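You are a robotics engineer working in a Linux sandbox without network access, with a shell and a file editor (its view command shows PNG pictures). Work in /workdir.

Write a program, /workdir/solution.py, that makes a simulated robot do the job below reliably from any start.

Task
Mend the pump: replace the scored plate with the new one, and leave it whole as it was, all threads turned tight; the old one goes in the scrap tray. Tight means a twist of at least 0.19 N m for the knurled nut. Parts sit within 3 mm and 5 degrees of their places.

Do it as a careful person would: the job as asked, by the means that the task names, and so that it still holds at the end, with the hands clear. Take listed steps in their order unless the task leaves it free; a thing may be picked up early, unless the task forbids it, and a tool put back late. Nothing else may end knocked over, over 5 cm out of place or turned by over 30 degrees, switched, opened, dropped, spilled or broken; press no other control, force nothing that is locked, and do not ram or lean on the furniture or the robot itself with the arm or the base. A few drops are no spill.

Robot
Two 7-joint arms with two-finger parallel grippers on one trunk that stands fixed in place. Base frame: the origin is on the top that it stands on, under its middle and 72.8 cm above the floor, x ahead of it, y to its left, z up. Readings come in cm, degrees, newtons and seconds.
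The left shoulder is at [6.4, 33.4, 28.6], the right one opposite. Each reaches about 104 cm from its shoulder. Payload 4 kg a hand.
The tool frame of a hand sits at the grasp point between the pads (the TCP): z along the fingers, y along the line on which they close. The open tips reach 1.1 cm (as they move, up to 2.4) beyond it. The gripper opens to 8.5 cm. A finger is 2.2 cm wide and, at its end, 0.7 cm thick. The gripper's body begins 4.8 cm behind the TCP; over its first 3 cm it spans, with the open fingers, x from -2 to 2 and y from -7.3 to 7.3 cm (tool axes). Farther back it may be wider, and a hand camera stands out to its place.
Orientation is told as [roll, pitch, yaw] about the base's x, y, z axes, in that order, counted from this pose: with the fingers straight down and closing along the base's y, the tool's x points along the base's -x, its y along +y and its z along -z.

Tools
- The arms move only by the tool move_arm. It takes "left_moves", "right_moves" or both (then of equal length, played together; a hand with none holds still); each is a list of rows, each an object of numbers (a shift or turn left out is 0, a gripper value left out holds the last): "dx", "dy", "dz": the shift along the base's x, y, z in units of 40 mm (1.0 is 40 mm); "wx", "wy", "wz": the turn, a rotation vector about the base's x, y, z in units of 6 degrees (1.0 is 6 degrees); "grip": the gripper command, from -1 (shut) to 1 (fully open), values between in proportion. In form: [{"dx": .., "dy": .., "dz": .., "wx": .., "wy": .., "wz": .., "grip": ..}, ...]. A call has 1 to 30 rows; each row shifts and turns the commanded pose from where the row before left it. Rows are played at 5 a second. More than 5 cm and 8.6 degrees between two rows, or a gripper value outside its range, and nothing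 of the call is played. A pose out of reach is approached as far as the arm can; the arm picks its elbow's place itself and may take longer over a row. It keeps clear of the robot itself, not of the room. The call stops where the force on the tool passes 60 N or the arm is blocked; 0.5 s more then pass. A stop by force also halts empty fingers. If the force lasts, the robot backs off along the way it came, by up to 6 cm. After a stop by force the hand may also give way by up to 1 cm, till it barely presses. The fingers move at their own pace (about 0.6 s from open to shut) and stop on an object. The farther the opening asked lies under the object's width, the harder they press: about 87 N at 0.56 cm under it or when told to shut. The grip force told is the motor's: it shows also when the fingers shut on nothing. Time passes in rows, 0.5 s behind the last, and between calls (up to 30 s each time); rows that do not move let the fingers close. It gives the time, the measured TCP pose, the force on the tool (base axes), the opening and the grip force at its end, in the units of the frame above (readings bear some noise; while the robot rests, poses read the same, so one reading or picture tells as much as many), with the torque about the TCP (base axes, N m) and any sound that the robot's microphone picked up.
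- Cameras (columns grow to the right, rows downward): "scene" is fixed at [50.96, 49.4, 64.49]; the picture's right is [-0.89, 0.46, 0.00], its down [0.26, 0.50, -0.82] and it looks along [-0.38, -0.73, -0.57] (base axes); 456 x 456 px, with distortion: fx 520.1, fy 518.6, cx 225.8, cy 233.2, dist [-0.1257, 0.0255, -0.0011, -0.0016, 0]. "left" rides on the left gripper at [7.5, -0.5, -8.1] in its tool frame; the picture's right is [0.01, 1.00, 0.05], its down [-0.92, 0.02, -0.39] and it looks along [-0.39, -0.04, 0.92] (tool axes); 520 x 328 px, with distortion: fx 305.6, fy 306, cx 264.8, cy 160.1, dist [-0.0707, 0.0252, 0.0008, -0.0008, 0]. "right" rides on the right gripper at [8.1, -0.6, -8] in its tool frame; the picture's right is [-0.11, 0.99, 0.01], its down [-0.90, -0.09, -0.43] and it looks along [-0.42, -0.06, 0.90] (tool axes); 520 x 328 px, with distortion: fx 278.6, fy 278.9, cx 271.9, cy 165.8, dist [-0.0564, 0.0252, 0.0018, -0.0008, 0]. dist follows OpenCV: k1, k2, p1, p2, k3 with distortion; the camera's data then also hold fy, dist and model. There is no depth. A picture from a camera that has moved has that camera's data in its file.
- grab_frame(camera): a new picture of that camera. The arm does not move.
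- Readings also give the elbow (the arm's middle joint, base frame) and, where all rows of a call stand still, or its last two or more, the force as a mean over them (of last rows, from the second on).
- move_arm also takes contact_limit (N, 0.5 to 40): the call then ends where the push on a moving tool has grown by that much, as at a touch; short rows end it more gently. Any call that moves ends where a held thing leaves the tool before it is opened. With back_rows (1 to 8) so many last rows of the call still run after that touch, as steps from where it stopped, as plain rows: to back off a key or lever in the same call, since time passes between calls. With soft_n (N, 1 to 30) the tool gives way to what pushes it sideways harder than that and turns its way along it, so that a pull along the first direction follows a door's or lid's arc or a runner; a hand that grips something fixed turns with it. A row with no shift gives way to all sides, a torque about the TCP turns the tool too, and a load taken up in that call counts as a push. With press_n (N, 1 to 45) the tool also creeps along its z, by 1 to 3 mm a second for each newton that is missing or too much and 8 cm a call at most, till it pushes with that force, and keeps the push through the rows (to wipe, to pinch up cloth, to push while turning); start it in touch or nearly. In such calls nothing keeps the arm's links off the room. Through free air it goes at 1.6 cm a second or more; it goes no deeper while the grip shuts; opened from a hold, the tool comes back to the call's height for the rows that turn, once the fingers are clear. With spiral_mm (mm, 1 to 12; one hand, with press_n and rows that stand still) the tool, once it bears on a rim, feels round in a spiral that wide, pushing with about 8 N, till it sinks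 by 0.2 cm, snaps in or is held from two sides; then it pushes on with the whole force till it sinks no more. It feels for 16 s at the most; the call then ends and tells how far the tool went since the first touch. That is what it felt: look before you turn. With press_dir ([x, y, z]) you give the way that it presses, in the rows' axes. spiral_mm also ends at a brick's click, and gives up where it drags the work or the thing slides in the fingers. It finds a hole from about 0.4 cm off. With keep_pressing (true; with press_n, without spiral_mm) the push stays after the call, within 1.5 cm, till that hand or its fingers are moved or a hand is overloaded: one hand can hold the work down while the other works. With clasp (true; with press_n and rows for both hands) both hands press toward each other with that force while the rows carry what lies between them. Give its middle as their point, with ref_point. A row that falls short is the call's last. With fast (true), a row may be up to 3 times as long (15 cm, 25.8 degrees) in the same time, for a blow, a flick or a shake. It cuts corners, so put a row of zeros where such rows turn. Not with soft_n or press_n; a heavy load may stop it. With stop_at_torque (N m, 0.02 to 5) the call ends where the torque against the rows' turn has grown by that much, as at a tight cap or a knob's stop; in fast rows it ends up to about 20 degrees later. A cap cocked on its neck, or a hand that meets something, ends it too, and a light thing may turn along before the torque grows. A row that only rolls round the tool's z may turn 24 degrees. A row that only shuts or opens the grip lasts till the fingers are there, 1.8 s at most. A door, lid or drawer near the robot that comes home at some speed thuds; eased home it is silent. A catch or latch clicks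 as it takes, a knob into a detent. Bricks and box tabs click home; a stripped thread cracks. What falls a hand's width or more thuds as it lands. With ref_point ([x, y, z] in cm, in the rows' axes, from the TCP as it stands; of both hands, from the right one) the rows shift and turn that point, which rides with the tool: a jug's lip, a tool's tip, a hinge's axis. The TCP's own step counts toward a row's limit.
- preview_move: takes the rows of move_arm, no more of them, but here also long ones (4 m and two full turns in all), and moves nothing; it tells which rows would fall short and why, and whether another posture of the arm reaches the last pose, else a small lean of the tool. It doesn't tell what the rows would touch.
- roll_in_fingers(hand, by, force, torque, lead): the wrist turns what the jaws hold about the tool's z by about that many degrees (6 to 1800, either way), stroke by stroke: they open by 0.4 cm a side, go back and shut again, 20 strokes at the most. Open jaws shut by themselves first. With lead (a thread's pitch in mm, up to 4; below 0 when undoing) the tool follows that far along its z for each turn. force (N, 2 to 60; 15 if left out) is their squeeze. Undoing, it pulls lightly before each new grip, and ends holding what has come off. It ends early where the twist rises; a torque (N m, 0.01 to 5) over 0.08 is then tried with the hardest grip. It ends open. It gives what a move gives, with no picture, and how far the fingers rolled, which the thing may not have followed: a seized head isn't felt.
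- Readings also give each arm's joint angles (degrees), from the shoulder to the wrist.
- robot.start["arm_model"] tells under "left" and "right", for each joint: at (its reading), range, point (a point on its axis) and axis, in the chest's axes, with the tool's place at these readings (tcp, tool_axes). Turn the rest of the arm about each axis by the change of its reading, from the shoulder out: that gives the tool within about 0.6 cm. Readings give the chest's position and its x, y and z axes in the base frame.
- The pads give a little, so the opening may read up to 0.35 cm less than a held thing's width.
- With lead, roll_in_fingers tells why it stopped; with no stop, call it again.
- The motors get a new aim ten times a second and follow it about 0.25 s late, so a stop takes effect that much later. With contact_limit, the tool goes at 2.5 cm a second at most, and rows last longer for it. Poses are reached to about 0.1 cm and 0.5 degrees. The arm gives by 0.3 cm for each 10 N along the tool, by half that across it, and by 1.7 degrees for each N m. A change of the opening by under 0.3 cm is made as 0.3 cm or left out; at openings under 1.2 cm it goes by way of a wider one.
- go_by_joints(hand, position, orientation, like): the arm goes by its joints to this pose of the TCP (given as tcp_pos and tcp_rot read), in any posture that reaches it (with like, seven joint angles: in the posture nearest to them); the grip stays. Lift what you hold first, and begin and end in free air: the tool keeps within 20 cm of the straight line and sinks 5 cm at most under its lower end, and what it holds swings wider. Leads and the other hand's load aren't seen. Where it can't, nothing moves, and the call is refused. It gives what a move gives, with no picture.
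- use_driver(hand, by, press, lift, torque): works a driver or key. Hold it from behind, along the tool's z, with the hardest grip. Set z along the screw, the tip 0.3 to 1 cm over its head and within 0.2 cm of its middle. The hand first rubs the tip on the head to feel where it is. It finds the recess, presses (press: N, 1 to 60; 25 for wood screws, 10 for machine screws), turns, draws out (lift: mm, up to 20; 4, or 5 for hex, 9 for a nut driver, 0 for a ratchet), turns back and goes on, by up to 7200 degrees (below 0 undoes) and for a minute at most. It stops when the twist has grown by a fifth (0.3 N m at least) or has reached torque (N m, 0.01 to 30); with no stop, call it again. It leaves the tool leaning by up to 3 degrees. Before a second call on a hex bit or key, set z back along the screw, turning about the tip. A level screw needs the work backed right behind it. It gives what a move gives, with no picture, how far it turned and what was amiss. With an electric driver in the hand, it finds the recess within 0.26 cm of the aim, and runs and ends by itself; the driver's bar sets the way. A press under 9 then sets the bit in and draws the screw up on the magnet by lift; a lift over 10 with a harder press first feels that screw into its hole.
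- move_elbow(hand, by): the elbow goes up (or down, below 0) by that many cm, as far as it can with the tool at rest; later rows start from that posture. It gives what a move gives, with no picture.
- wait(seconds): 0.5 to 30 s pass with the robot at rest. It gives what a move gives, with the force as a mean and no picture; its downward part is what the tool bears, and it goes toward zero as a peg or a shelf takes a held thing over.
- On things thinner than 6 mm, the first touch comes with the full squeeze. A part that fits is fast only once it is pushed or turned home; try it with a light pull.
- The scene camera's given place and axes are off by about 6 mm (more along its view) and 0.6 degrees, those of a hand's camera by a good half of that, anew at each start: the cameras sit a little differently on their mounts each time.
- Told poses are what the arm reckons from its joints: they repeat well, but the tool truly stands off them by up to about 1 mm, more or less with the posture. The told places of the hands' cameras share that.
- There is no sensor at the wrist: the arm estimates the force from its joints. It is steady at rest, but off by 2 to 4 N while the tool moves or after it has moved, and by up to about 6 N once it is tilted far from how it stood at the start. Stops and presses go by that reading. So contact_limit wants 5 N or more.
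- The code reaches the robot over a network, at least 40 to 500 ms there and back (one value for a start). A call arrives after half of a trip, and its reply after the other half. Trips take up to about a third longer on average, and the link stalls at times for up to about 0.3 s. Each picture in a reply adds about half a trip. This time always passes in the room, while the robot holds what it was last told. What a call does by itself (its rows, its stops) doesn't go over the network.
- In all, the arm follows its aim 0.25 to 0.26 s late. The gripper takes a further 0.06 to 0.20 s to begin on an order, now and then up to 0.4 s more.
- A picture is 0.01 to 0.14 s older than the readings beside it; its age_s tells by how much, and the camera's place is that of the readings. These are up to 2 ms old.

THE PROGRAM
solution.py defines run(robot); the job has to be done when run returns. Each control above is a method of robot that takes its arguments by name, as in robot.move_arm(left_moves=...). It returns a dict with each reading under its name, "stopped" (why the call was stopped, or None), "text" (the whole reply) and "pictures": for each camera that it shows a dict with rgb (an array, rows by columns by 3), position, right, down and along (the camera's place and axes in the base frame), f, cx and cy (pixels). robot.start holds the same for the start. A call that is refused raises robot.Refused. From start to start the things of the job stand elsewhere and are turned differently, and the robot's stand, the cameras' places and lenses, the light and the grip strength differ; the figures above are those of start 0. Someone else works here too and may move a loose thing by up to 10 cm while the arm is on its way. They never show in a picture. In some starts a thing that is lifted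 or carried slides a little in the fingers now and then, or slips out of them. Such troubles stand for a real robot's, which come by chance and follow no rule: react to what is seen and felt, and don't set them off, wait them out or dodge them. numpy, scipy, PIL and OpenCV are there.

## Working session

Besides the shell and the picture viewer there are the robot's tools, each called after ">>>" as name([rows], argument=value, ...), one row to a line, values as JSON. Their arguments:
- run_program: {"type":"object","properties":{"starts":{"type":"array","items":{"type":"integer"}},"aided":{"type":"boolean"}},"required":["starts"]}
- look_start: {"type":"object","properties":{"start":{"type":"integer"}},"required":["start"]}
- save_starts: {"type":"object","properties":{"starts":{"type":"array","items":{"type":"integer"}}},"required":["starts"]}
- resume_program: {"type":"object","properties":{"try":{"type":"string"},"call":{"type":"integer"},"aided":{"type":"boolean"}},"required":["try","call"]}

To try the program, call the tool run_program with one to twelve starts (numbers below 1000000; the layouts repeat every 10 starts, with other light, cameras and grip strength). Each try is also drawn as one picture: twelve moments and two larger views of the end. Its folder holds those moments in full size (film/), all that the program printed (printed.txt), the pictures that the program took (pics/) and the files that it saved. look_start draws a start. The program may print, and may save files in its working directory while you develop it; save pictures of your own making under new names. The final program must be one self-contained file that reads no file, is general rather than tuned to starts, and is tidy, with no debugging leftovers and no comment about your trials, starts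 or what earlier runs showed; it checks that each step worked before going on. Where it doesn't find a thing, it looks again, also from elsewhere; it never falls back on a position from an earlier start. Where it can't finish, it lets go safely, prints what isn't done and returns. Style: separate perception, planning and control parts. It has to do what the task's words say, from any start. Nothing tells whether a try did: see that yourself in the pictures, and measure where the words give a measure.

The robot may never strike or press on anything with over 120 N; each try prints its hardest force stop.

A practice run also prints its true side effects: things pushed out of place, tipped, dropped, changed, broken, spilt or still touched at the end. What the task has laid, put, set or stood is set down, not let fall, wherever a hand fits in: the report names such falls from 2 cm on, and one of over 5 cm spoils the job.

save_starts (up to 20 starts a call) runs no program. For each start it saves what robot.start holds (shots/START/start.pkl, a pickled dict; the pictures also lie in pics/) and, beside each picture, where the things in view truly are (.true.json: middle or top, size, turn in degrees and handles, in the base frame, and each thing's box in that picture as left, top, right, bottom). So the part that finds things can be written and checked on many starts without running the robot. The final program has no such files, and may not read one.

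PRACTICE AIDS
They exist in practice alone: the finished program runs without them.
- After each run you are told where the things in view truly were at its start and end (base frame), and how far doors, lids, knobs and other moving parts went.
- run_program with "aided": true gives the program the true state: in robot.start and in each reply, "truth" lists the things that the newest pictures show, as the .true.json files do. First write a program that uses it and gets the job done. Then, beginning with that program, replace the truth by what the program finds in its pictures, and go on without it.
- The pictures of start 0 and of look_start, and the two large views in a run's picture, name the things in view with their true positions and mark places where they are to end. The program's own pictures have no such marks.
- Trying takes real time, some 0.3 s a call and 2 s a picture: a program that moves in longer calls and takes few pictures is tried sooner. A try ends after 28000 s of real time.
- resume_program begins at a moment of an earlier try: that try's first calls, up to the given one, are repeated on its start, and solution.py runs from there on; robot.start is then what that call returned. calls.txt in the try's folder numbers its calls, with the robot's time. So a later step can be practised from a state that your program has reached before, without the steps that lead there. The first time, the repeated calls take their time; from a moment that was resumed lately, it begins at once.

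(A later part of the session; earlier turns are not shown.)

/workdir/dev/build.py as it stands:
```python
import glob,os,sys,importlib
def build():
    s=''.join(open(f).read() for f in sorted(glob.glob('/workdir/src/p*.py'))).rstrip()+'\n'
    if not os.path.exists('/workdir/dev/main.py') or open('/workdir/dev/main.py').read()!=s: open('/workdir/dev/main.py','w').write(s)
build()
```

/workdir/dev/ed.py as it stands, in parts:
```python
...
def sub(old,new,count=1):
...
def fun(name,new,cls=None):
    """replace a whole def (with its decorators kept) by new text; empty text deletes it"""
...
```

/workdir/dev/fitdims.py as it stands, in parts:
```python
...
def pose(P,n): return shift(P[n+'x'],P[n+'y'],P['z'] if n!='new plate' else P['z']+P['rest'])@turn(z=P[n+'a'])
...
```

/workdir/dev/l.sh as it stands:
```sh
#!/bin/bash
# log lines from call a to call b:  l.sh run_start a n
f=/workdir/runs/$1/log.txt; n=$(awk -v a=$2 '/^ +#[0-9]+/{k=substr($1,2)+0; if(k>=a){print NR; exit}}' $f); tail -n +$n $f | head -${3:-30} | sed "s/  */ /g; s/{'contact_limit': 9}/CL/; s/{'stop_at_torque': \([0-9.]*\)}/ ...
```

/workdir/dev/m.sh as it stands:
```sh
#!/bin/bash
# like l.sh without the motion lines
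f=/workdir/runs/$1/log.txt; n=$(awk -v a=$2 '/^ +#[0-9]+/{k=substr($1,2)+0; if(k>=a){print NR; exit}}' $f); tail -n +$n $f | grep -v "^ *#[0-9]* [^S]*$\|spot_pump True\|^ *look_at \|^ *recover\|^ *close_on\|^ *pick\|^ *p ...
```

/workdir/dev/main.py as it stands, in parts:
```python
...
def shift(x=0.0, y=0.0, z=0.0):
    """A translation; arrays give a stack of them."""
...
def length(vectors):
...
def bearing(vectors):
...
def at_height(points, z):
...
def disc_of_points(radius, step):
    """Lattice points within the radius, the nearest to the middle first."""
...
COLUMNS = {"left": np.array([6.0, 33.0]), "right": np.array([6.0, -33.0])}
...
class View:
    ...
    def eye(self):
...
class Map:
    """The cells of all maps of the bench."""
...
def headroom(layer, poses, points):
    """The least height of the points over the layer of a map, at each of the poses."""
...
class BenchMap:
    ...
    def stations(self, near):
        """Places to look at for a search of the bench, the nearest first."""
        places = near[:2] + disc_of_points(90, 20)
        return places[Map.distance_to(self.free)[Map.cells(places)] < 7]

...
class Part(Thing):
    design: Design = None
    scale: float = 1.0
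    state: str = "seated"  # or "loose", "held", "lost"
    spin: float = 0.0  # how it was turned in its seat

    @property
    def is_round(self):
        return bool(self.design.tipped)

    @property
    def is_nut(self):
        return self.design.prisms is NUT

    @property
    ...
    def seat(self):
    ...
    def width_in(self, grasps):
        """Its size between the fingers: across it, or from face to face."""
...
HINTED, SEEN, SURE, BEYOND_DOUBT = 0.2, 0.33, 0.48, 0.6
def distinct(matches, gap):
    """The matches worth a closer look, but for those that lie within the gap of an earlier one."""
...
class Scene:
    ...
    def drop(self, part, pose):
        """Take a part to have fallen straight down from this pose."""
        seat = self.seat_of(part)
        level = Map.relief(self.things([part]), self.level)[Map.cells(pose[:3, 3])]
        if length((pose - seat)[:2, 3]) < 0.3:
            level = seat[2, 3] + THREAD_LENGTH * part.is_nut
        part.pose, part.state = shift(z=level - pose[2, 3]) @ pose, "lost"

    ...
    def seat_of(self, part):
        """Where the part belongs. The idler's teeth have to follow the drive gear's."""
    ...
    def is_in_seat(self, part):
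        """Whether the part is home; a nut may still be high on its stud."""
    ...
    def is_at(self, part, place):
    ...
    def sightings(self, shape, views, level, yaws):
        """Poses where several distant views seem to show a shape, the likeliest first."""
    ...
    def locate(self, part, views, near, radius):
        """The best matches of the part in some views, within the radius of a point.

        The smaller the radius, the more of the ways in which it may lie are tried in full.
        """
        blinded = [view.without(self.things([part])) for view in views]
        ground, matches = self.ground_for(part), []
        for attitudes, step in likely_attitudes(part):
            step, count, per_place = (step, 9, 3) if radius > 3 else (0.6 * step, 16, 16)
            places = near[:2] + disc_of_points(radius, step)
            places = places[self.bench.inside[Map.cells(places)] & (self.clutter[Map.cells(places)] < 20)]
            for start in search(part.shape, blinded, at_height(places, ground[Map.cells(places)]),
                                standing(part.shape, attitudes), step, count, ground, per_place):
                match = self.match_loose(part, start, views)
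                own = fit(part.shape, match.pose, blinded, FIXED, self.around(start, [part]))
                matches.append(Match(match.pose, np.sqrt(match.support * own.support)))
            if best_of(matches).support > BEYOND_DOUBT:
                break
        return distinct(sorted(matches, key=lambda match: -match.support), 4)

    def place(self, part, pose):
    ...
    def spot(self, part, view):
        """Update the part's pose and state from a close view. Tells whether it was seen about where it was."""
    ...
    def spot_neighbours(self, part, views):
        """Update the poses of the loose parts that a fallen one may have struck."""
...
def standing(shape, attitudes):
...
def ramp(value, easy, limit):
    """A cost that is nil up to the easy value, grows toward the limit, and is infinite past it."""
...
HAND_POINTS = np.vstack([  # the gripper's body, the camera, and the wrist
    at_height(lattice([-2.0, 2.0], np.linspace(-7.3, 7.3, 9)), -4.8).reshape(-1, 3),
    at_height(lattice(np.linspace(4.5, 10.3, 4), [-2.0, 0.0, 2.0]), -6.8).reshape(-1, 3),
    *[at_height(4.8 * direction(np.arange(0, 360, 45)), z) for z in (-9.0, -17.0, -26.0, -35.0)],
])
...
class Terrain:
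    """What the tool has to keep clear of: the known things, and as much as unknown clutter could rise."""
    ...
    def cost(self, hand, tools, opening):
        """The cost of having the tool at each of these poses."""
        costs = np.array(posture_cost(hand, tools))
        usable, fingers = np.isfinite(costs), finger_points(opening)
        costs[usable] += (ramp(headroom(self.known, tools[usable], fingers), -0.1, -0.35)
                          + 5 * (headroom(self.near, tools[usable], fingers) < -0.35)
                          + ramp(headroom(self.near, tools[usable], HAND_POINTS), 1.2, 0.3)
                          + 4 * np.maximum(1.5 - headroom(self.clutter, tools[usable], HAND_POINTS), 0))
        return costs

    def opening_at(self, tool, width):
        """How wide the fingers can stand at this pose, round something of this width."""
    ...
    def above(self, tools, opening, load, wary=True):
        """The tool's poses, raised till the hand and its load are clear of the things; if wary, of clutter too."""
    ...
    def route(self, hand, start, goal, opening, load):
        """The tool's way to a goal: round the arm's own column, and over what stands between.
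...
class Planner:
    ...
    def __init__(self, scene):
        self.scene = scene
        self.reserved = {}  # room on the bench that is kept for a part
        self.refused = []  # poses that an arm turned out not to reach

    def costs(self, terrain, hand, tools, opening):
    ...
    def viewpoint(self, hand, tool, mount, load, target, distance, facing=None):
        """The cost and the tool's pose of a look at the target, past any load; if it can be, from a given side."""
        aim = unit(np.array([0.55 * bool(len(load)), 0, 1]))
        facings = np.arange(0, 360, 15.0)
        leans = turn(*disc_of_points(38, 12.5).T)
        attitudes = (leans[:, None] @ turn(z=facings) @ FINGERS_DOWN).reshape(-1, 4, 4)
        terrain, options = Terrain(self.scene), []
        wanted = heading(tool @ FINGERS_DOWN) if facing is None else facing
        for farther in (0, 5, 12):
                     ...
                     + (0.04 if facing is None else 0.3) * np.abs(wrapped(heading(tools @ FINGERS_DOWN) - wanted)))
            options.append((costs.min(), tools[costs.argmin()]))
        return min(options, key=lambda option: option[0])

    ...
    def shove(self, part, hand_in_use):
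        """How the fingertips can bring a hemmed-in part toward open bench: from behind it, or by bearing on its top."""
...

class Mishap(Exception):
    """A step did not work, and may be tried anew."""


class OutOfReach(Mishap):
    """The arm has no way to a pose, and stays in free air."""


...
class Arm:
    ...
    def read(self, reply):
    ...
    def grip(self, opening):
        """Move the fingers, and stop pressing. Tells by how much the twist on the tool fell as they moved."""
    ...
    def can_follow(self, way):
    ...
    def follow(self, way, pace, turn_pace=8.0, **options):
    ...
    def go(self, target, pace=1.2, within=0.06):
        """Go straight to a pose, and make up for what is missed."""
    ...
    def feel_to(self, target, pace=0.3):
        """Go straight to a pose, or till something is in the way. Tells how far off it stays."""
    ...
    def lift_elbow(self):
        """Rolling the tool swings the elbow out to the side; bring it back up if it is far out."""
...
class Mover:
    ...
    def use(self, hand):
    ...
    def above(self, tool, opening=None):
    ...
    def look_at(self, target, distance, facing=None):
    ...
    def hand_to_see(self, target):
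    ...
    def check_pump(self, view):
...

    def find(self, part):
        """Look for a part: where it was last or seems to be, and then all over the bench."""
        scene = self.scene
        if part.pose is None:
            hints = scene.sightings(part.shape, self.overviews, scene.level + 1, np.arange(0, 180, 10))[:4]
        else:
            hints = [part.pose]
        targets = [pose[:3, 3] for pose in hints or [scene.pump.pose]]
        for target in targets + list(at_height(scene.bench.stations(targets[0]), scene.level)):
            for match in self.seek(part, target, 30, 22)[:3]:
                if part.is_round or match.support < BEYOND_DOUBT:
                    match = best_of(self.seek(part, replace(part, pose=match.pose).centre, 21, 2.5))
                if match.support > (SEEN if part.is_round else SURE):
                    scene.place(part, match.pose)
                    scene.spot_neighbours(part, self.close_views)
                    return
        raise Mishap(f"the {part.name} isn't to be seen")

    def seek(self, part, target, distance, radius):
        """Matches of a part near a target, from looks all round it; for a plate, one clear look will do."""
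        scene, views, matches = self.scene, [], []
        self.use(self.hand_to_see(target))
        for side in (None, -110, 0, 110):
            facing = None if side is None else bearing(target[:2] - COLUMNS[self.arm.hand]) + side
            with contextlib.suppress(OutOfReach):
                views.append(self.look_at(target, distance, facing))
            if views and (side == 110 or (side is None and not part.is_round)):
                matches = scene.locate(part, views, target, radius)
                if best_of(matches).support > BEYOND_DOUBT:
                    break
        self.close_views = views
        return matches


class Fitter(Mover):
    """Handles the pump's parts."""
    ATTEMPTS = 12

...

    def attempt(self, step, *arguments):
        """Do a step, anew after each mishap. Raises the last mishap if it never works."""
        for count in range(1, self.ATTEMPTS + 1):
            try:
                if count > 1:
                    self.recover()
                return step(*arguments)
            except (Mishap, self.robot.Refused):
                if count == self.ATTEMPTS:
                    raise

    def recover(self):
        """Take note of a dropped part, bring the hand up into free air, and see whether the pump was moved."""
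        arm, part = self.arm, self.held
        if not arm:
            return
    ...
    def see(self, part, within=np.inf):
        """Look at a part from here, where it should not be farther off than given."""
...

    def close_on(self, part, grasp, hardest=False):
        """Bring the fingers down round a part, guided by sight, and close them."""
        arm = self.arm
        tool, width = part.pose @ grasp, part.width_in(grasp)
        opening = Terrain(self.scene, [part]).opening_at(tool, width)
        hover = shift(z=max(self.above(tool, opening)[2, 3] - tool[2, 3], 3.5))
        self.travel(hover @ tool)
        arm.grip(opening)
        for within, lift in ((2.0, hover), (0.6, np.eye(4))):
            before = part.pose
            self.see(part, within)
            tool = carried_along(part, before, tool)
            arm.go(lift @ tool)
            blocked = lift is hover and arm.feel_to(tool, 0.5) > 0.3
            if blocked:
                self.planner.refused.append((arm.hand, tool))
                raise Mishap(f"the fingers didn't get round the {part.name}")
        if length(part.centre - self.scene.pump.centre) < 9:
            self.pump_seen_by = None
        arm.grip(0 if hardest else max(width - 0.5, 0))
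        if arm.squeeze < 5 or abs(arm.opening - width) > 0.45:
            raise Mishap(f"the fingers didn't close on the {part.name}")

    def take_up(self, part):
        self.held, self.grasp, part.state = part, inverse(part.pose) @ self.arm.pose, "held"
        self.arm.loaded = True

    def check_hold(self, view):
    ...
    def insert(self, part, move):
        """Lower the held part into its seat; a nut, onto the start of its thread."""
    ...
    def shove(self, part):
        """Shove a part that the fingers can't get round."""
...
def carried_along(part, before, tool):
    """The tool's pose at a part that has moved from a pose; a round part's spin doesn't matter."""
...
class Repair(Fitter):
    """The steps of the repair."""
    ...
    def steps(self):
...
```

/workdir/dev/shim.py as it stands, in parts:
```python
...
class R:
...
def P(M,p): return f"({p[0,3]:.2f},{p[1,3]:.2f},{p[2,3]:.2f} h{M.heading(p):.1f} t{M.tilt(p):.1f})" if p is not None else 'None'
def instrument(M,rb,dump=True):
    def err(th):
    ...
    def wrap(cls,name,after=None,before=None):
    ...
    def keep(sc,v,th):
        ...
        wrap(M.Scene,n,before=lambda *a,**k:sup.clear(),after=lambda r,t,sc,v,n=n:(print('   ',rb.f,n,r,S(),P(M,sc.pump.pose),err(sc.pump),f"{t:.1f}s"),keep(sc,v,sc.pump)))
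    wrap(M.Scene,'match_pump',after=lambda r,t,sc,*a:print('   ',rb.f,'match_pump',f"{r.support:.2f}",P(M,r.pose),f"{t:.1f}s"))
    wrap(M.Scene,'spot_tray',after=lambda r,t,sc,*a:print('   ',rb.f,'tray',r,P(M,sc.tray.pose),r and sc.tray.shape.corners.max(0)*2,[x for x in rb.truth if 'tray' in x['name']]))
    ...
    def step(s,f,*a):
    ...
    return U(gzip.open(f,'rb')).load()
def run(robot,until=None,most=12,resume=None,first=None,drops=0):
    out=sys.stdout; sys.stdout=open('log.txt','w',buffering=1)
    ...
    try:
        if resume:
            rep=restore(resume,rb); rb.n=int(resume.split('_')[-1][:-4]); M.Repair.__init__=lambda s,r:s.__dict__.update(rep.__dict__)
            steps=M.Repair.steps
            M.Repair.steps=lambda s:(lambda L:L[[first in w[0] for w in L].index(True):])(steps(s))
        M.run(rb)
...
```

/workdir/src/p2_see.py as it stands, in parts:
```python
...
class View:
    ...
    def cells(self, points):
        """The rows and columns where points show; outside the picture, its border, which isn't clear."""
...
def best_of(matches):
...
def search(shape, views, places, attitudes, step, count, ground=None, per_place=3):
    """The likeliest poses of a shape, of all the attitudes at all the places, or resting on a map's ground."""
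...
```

View /workdir/dev/a.png

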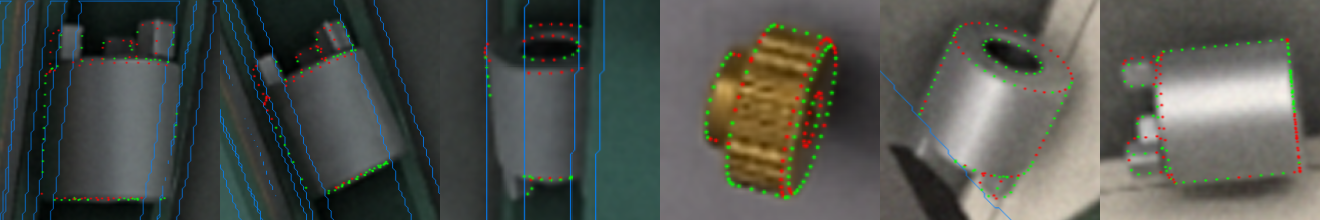

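```bash
cd /workdir && cat > /tmp/e1.py <<'E'
import sys; sys.path.insert(0,'/workdir/dev')
from ed import *
fun('find','''
    def find(self, part):
        """Look for a part: where it was last or seems to be, and then all over the bench."""
        scene, dismissed = self.scene, []
        if part.pose is None:
            hints = scene.sightings(part.shape, self.overviews, scene.level + 1, np.arange(0, 180, 10))[:4]
        else:
            hints = [part.pose]
        targets = [pose[:3, 3] for pose in hints or [scene.pump.pose]]
        for target in targets + list(at_height(scene.bench.stations(targets[0] + 5), scene.level)):
            views, matches = self.seek(part, target, 30, 22)
            for match in distinct(dismissed + matches, 2)[len(dismissed):][:3]:
                dismissed.append(match)
                if part.is_round or match.support < BEYOND_DOUBT:
                    match = best_of(self.seek(part, replace(part, pose=match.pose).centre, 21, 1.5)[1])
                if match.support > (SEEN if part.is_round else SURE):
                    scene.place(part, match.pose)
                    scene.spot_neighbours(part, views)
                    self.overviews += views
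                    return
        raise Missing(f"the {part.name} isn't to be seen on the bench")
''','Mover')
fun('seek','''
    def seek(self, part, target, distance, radius):
        """Looks from all round a target, and the matches of a part in them. For a plate, one clear look will do."""
        views, matches = [], []
        self.use(self.hand_to_see(target))
        outward = bearing(target[:2] - COLUMNS[self.arm.hand])
        for facings in ([None], outward + np.array([-115, 0, 115])):
            for facing in facings:
                with contextlib.suppress(OutOfReach):
                    views.append(self.look_at(target, distance, facing))
            if len(views) > part.is_round:
                matches = self.scene.locate(part, views, target, radius)
            if best_of(matches).support > BEYOND_DOUBT:
                break
        return views, matches
''','Mover')
sub('''class Mishap(Exception):
    """A step did not work, and may be tried anew."""
''','''class Mishap(Exception):
    """A step did not work, and may be tried anew."""


class Missing(Mishap):
    """A search of the whole bench was in vain."""
''')
fun('attempt','''
    def attempt(self, step, *arguments):
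        """Do a step, anew after each mishap. Raises the last mishap if it never works."""
        failures = 0
        self.planner.refused.clear()
        while True:
            try:
                if failures:
                    self.recover()
                return step(*arguments)
            except (Mishap, self.robot.Refused) as trouble:
                failures += self.ATTEMPTS // 2 if isinstance(trouble, Missing) else 1
                if failures >= self.ATTEMPTS:
                    raise
''','Fitter')
sub("ATTEMPTS = 12","ATTEMPTS = 16")
fun('close_on','''
    def close_on(self, part, grasp, hardest=False):
        """Bring the fingers down round a part, guided by sight, and close them."""
        arm = self.arm
        tool, width = part.pose @ grasp, part.width_in(grasp)
        opening = Terrain(self.scene, [part]).opening_at(tool, width)
        hover = shift(z=max(self.above(tool, opening)[2, 3] - tool[2, 3], 3.5))
        self.travel(hover @ tool)
        arm.grip(opening)
        for within, lift in ((2.0, hover), (0.6, np.eye(4))):
            before = part.pose
            with self.trying(tool):
                self.see(part, within)
                tool = carried_along(part, before, tool)
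                arm.go(lift @ tool)
                if lift is hover and arm.feel_to(tool, 0.5) > 0.3:
                    raise Mishap(f"the fingers didn't get round the {part.name}")
        if length(part.centre - self.scene.pump.centre) < 9:
            self.pump_seen_by = None
        with self.trying(tool):
            arm.grip(0 if hardest else max(width - 0.5, 0))
            if arm.squeeze < 5 or abs(arm.opening - width) > 0.45:
                raise Mishap(f"the fingers didn't close on the {part.name}")
''','Fitter')
fun('travel','''
    @contextlib.contextmanager
    def trying(self, tool):
        """If something goes wrong at this pose of the tool, the planner is to shun it."""
        try:
            yield
        except Mishap:
            self.planner.refused.append((self.arm.hand, tool))
            raise

    def travel(self, goal, within=0.3):
        """Go to a pose in free air."""
        arm = self.arm
        way = Terrain(self.scene).route(arm.hand, arm.pose, goal, arm.opening, self.load)
        arm.lift_elbow()
        with self.trying(goal):
            if way is None or not arm.can_follow(way):
                raise OutOfReach("the arm has no way to where it is needed")
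            if not arm.follow(way, 2.0 if self.held else 3.0):
                raise Mishap("the arm was stopped")
            arm.go(goal, within=within)
''','Mover')
sub("# poses that an arm turned out not to reach","# poses of a hand where something went wrong")
sub("options.append((costs.min(), tools[costs.argmin()]))","options.append((costs.min(), shift(z=raised[costs.argmin()]) @ tools[costs.argmin()]))")
sub('''                          + 4 * np.maximum(1.5 - headroom(self.clutter, tools[usable], HAND_POINTS), 0))''','''                          + 4 * np.maximum(1.5 - over_clutter, 0) + ramp(over_clutter, -8, -14))''')
sub('''        costs[usable] += (ramp(headroom(self.known''','''        over_clutter = headroom(self.clutter, tools[usable], HAND_POINTS)
        costs[usable] += (ramp(headroom(self.known''')
sub("disc_of_points(90, 20)","disc_of_points(96, 24)")
fun('bring','''
    def retrieve(self, part):
        """Find a lost part; it may just have fallen into its seat."""
        if self.scene.is_in_seat(part):
            self.use(self.hand_to_see(part.centre))
            guess, view = replace(part), self.look_at(part.centre, 22)
            self.check_pump(view)
            if self.scene.spot(guess, view) and guess.state == "seated":
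                return self.scene.place(part, guess.pose)
        self.find(part)

    def bring(self, part, place):
        """Bring a part to its seat, into the tray or onto the bench. If it fell where it is to stay, set it down anew."""
        for _ in range(14):
            if part.state == "lost":
                self.retrieve(part)
            there = self.scene.is_at(part, place)
            if there and (not part.fell or part.is_nut or place == "bench"):
                return
            move = self.planner.move(part, place, self.arm.hand, self.grasp if self.held else None)
            if np.isfinite(move.cost):
                (self.put if self.held else self.pick)(part, move)
            elif there:
                return
            elif part.state == "loose":
                self.shove(part)
            else:
                raise Mishap(f"no hand can move the {part.name}")
        raise Mishap(f"the {part.name} doesn't stay where it is put")
''','Fitter')
sub('''    spin: float = 0.0  # how it was turned in its seat
''','''    spin: float = 0.0  # how it was turned in its seat
    fell: bool = False  # since it was last held
''')
sub('''part.pose, part.state = shift(z=level - pose[2, 3]) @ pose, "lost"''','''part.pose, part.state, part.fell = shift(z=level - pose[2, 3]) @ pose, "lost", True''')
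sub('''        self.arm.loaded = True
''','''        self.arm.loaded, part.fell = True, False
''')
sub('''            for start in search(part.shape, blinded, at_height(places, ground[Map.cells(places)]),
                                standing(part.shape, attitudes), step, count, ground, per_place):
''','''            starts = search(part.shape, blinded, at_height(places, ground[Map.cells(places)]),
                            standing(part.shape, attitudes), step, count, ground, per_place)
            if not matches and length((near - self.seat_of(part)[:3, 3])[:2]) < 1.5:  # it may be stuck on its pins
                starts += list(shift(z=np.arange(4)) @ self.seat_of(part))
            for start in starts:
''')
E
python /tmp/e1.py && python dev/build.py && python - <<'E'
s=open('/workdir/dev/shim.py').read()
s=s.replace("""    wrap(M.Scene,'match_pump',""","""    def located(r,t,sc,part,views,near,radius):
        print('   ',rb.f,'locate',part.name,len(views),radius,*[f"| {m.support:.2f} {P(M,m.pose)} {err(M.replace(part,pose=m.pose)) if k<2 else ''}" for k,m in enumerate(r[:3])],f"{t:.0f}s"); keep(sc,None,part)
    wrap(M.Scene,'locate',after=located)
    wrap(M.Scene,'match_pump',""")
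s=s.replace("def run(robot,until=None,most=12,resume=None,first=None,drops=0):","def run(robot,until=None,most=12,resume=None,first=None,drops=0,steps=None):")
s=s.replace("""        if resume:
""","""        if steps:
            old=M.Repair.steps; M.Repair.steps=lambda s:steps(s,old(s))
        if resume:
""").replace("            steps=M.Repair.steps\n","            all_steps=M.Repair.steps\n").replace("index(True):])(steps(s))","index(True):])(all_steps(s))")
open('/workdir/dev/shim.py','w').write(s)
E
bash dev/l.sh 023_start219 1371 6 130; python dev/raw.py s0.7 023_start219 1440 1442 023_start210 $(bash dev/m.sh 023_start210 1360 9 | grep "spot first" | awk '{print $1+0}' | head -1) 023_start216 $(bash dev/m.sh 023_start216 1060 3 | grep "spot drive gear False" | awk '{print $1+0}' | head -1) 023_start219 $(bash dev/m.sh 023_start219 999 4 | grep "nut False" | awk '{print $1+0}' | head -1)  023_start214 $(bash dev/m.sh 023_start214 866 4 | grep "nut False" | awk '{print $1+0}' | head -1)
```

```text
 #1371 2532.1 r 2 [19.85 0.6 5.66] [-0.1 0 -7.1] F [-2 1 0] Mz 0.02 w 3.49 0.0 q [48 35 -28 120 30 32 76] 
 1440 spot first nut True 0.51/0.56/0.56x5 loose (19.89,0.58,-0.72 h128.0 t0.0) ERR [-0.11 0.08 0.11] yaw 5.0 tt 0 0.1s
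 #1373 2535.4 r 9 CL [19.85 0.61 2.1 ] [-0.2 0 -7 ] F [-1 1 -1] Mz -0.09 w 3.49 0.1 q [51 39 -23 122 35 26 72] 
 1442 spot first nut False 0.00/0.46/0.30x52 loose (19.89,0.58,-0.72 h128.0 t0.0) ERR [-0.11 0.08 0.11] yaw 5.0 tt 0 1.2s
MISHAP #1374 the first nut isn't where it was
 recover
```

View /workdir/dev/a.png

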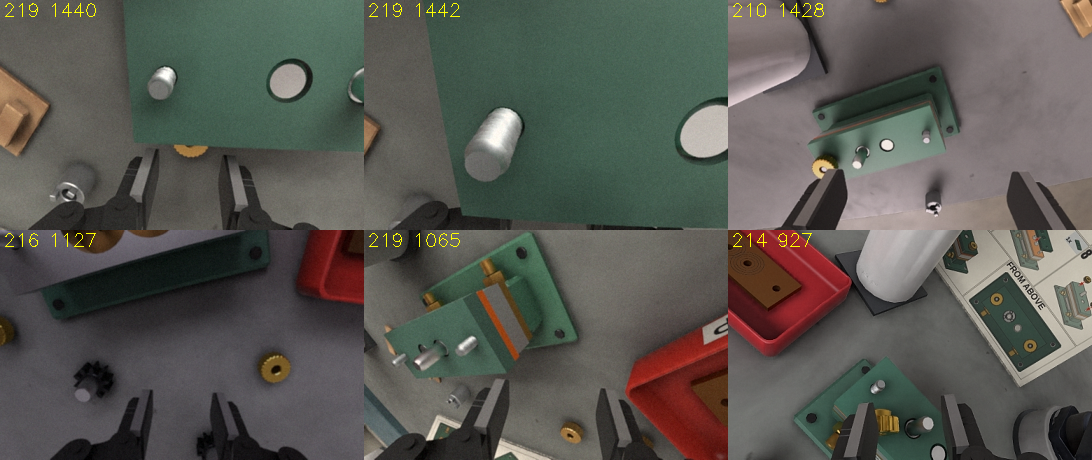

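```bash
cd /workdir; ls; wc -l src/*.py; cat solution.py; cat dev/shim.py
```

```text
dev
pics
runs
shots
solution.py
src
start0
   126 src/p0_base.py
   290 src/p1_shapes.py
   299 src/p2_see.py
   528 src/p3_scene.py
   438 src/p4_plan.py
   772 src/p5_control.py
   105 src/p6_job.py
  2558 total
import sys; sys.path.insert(0,'/workdir/dev'); import shim
def run(robot): shim.run(robot,most=45,drops=0.5)
"""dev harness: wraps the program with logging"""
import sys, os, time, json, pickle, traceback, importlib.util, functools
import numpy as np, cv2
np.set_printoptions(precision=2,suppress=True,linewidth=200)
NAMES={'cover':'pump cover','coupling':'shaft coupling','first nut':'knurled nut','second nut':'knurled nut','pump':'pump base'}
def load():
    src=open('/workdir/dev/main.py').read(); open('prog.py','w').write(src)
    spec=importlib.util.spec_from_file_location('main','prog.py'); M=importlib.util.module_from_spec(spec); sys.modules['main']=M; spec.loader.exec_module(M); return M
class Stop(BaseException): pass
class R:
    """logging robot"""
    def __init__(s,robot): s.r=robot; s.start=robot.start; s.Refused=robot.Refused; s.t=robot.start.get('time',0); s.n=0; s.truth=[]; s.f=None; s.t0=time.time()
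    fuse=None; arm=None
    def burn(s,kw):
        '''practice only: open the fingers part way through a carry'''
        if not s.arm.loaded: s.fuse=None; return
        rows=kw[s.arm.hand+'_moves']
        for k,r in enumerate(rows):
            s.fuse-=4*np.linalg.norm([r.get(a,0) for a in ('dx','dy','dz')])
            if s.fuse<0 and 'contact_limit' not in kw:
                kw[s.arm.hand+'_moves']=rows[:min(k,26)]+[dict(r,grip=min(1,2*(s.arm.opening+1.2)/8.5-1)),{'dx':0},{'dx':0},{'dx':0}]; s.fuse=None; s.spent=True; print('INJECTED DROP'); return
    def __getattr__(s,name):
        if name.startswith('__'): raise AttributeError(name)
        def call(**kw):
            s.n+=1
            if name=='move_arm' and s.fuse is not None: s.burn(kw)
            try: r=getattr(s.r,name)(**kw)
            except s.Refused as e: print('      REFUSED',name,str(kw)[:200],e); raise
            s.t=r.get('time',s.t)
            if name=='grab_frame':
                s.f=sorted((a for a in os.listdir('pics') if a.endswith('png')),key=lambda a:int(a.split('_')[0]))[-1]; s.truth=r.get('truth') or []
                if s.truth: json.dump(s.truth,open('pics/'+s.f[:-4]+'.true.json','w'))
            elif name=='preview_move':
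                if 'fall short' in r['text']: print('      PREVIEW',r['text'][:400])
            else:
                h=kw.get('hand') or ('left' if 'left_moves' in kw else 'right' if 'right_moves' in kw else getattr(s,'_h','left')); h=h if isinstance(h,str) else 'left'; s._h=h
                rows=kw.get(h+'_moves',[]); o={k:v for k,v in kw.items() if not k.endswith('moves') and k not in('hand','position','orientation','like')}
                x=[k for k in r if 'reach' in k]
                print(f"      #{s.n} {s.t:.1f} {h[0]} {name if not rows else len(rows)} {o or ''}",np.array(r[h+'_tcp_pos']),np.array(r[h+'_tcp_rot']),'F',np.array(r[h+'_ft_force']).round(),'Mz',r[h+'_moment'][2],'w',r[h+'_grip_width'],r[h+'_gripper_force'],'q',np.round(r[h+'_joint angles']).astype(int),('STOP '+r['stopped'][:60]) if r['stopped'] else '',('HEARD '+str(r['heard'])) if r.get('heard') else '',x or '')
            r.pop('truth',None)
            return r
        return call
def P(M,p): return f"({p[0,3]:.2f},{p[1,3]:.2f},{p[2,3]:.2f} h{M.heading(p):.1f} t{M.tilt(p):.1f})" if p is not None else 'None'
def instrument(M,rb,dump=True):
    def err(th):
        ts=[t for t in rb.truth if t['name']==NAMES.get(th.name,th.name) and 'centre' in t]
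        if not ts or th.pose is None: return ''
        t=min(ts,key=lambda t:np.linalg.norm(t['centre']-th.centre)); per=getattr(getattr(th,'design',None),'period',360)
        return f"ERR {th.centre-t['centre']} yaw {(M.heading(th.pose)-t['yaw']+per/2)%per-per/2:.1f} truetilt {t.get('tilt')}"
    def wrap(cls,name,after=None,before=None):
        f=getattr(cls,name)
        @functools.wraps(f)
        def g(*a,**k):
            if before: before(*a,**k)
            t=time.process_time(); r=f(*a,**k)
            if after: after(r,time.process_time()-t,*a,**k)
            return r
        setattr(cls,name,g)
    sup=[]
    wrap(M,'fit',after=lambda r,t,*a,**k:sup.append(r.support))
    def S():
        o=f"{sup[0]:.2f}/{max(sup):.2f}/{sup[-1]:.2f}x{len(sup)}" if sup else '-'; sup.clear(); return o
    def nm(a): return a.name if hasattr(a,'name') else f"Move({a.cost:.0f},{a.hand},{a.place},{P(M,a.goal)})" if isinstance(a,M.Move) else P(M,a) if getattr(a,'shape',0)==(4,4) else '' if isinstance(a,M.View) else getattr(a,'__name__',None) or str(np.round(a,2) if isinstance(a,(float,np.ndarray)) else a)
    def keep(sc,v,th):
        with open('seen.pkl','ab') as f: pickle.dump((rb.f,th.name,th.pose,sc.scale,[(t.name,t.pose,getattr(t,'state','')) for t in sc.things()+sc.parts_that_are('held')]),f)
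    for n in ('spot','spot_held'):
        wrap(M.Scene,n,before=lambda *a,**k:sup.clear(),after=lambda r,t,sc,part,v,*a,n=n,**k:(print('   ',rb.f,n,part.name,r,S(),part.state,P(M,part.pose),f"rise {sc.rise_of(part):.2f}" if part.state=='seated' else '',err(part),f"{t:.1f}s"),keep(sc,v,part)))
    for n in ('spot_pump','shows_pump','pump_stands_flat'):
        wrap(M.Scene,n,before=lambda *a,**k:sup.clear(),after=lambda r,t,sc,v,n=n:(print('   ',rb.f,n,r,S(),P(M,sc.pump.pose),err(sc.pump),f"{t:.1f}s"),keep(sc,v,sc.pump)))
    def located(r,t,sc,part,views,near,radius):
        print('   ',rb.f,'locate',part.name,len(views),radius,*[f"| {m.support:.2f} {P(M,m.pose)} {err(M.replace(part,pose=m.pose)) if k<2 else ''}" for k,m in enumerate(r[:3])],f"{t:.0f}s"); keep(sc,None,part)
    wrap(M.Scene,'locate',after=located)
    wrap(M.Scene,'match_pump',after=lambda r,t,sc,*a:print('   ',rb.f,'match_pump',f"{r.support:.2f}",P(M,r.pose),f"{t:.1f}s"))
    wrap(M.Scene,'spot_tray',after=lambda r,t,sc,*a:print('   ',rb.f,'tray',r,P(M,sc.tray.pose),r and sc.tray.shape.corners.max(0)*2,[x for x in rb.truth if 'tray' in x['name']]))
    wrap(M.Scene,'sightings',after=lambda r,t,*a:print('    sightings',[P(M,p) for p in r],f"{t:.1f}s"))
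    wrap(M,'calibrate',after=lambda r,t,*a:print('    calib',r[0][:3,3],M.rotation_between(np.eye(4),r[0]),P(M,r[1]),r[2]))
    for n in ('move','station','shove'):
        if n!='slide': wrap(M.Planner,n,after=lambda r,t,pl,*a,n=n,**k:print('    plan',n,*[nm(x) for x in a[:2]],nm(r),f"{t:.1f}s"))
    def look(r,t,arm):
        pickle.dump((arm.white,arm.correction,arm.pose,arm.opening),open('pics/'+rb.f[:-4]+'.pk','wb'))
    wrap(M.Arm,'look',after=look)
    for cls,ns in ((M.Mover,'calibrate find find_pump find_tray look_at look_at_pump'),(M.Fitter,'pick put insert close_on slide_pump unscrew screw_down tighten comes_off shove set_down loosen recover')):
        for n in ns.split():
            if hasattr(cls,n): wrap(cls,n,before=lambda s,*a,n=n,**k:print(' ',n,*[nm(x) for x in a]))
    def lit(s,part):
        if rb.drops and not rb.spent and rb.rng.random()<rb.drops: rb.fuse=rb.rng.uniform(4,26); rb.arm=s.arm
    wrap(M.Fitter,'take_up',before=lit)
    def step(s,f,*a):
        rb.spent=False
        if dump: save(s,rb,f'state_{rb.n}.pkl')
        print(f"STEP #{rb.n} t={rb.t:.0f} real={time.time()-rb.t0:.0f},{__import__('resource').getrusage(0).ru_maxrss>>10}MB",nm(f),*[nm(x) for x in a])
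        if rb.until and rb.until in ' '.join([nm(f),*[nm(x) for x in a]]): raise Stop()
    wrap(M.Fitter,'attempt',before=step)
    def mis(s,msg):
        Exception.__init__(s,msg); print(f'MISHAP #{rb.n}',msg); rb.mishaps+=1
        if rb.mishaps>rb.most: raise Stop()
    M.Mishap.__init__=mis
    M.View.__getstate__=lambda v:{k:x for k,x in v.__dict__.items() if k in('picture','white','told_pose','pose','clear')}
    M.Shape.__reduce__=lambda s:(M.Shape,(s.prisms,))
    M.Design.__reduce__=lambda d:(design,([k for k,v in M.DESIGNS.items() if v is d][0],))
def design(k): return sys.modules['main'].DESIGNS[k]
import gzip
class Pk(pickle.Pickler):
    def persistent_id(s,o): return 'robot' if isinstance(o,R) else None
def save(rep,rb,f):
    ov=rep.overviews
    if rep.station is not None: rep.overviews=[]
    with gzip.open(f,'wb',1) as o: Pk(o).dump(rep)
    rep.overviews=ov
def restore(f,rb=None):
    class U(pickle.Unpickler):
        def persistent_load(s,i): return rb
    return U(gzip.open(f,'rb')).load()
def run(robot,until=None,most=12,resume=None,first=None,drops=0,steps=None):
    out=sys.stdout; sys.stdout=open('log.txt','w',buffering=1)
    M=load(); rb=R(robot); rb.until=until; rb.mishaps=0; rb.most=most; rb.drops=drops; rb.rng=np.random.default_rng(); instrument(M,rb)
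    try:
        if steps:
            old=M.Repair.steps; M.Repair.steps=lambda s:steps(s,old(s))
        if resume:
            rep=restore(resume,rb); rb.n=int(resume.split('_')[-1][:-4]); M.Repair.__init__=lambda s,r:s.__dict__.update(rep.__dict__)
            all_steps=M.Repair.steps
            M.Repair.steps=lambda s:(lambda L:L[[first in w[0] for w in L].index(True):])(all_steps(s))
        M.run(rb)
    except Stop: print('STOPPED BY HARNESS')
    except Exception: traceback.print_exc(file=sys.stdout)
    print(f'END t={rb.t:.0f} real={time.time()-rb.t0:.0f}'); sys.stdout=out
```

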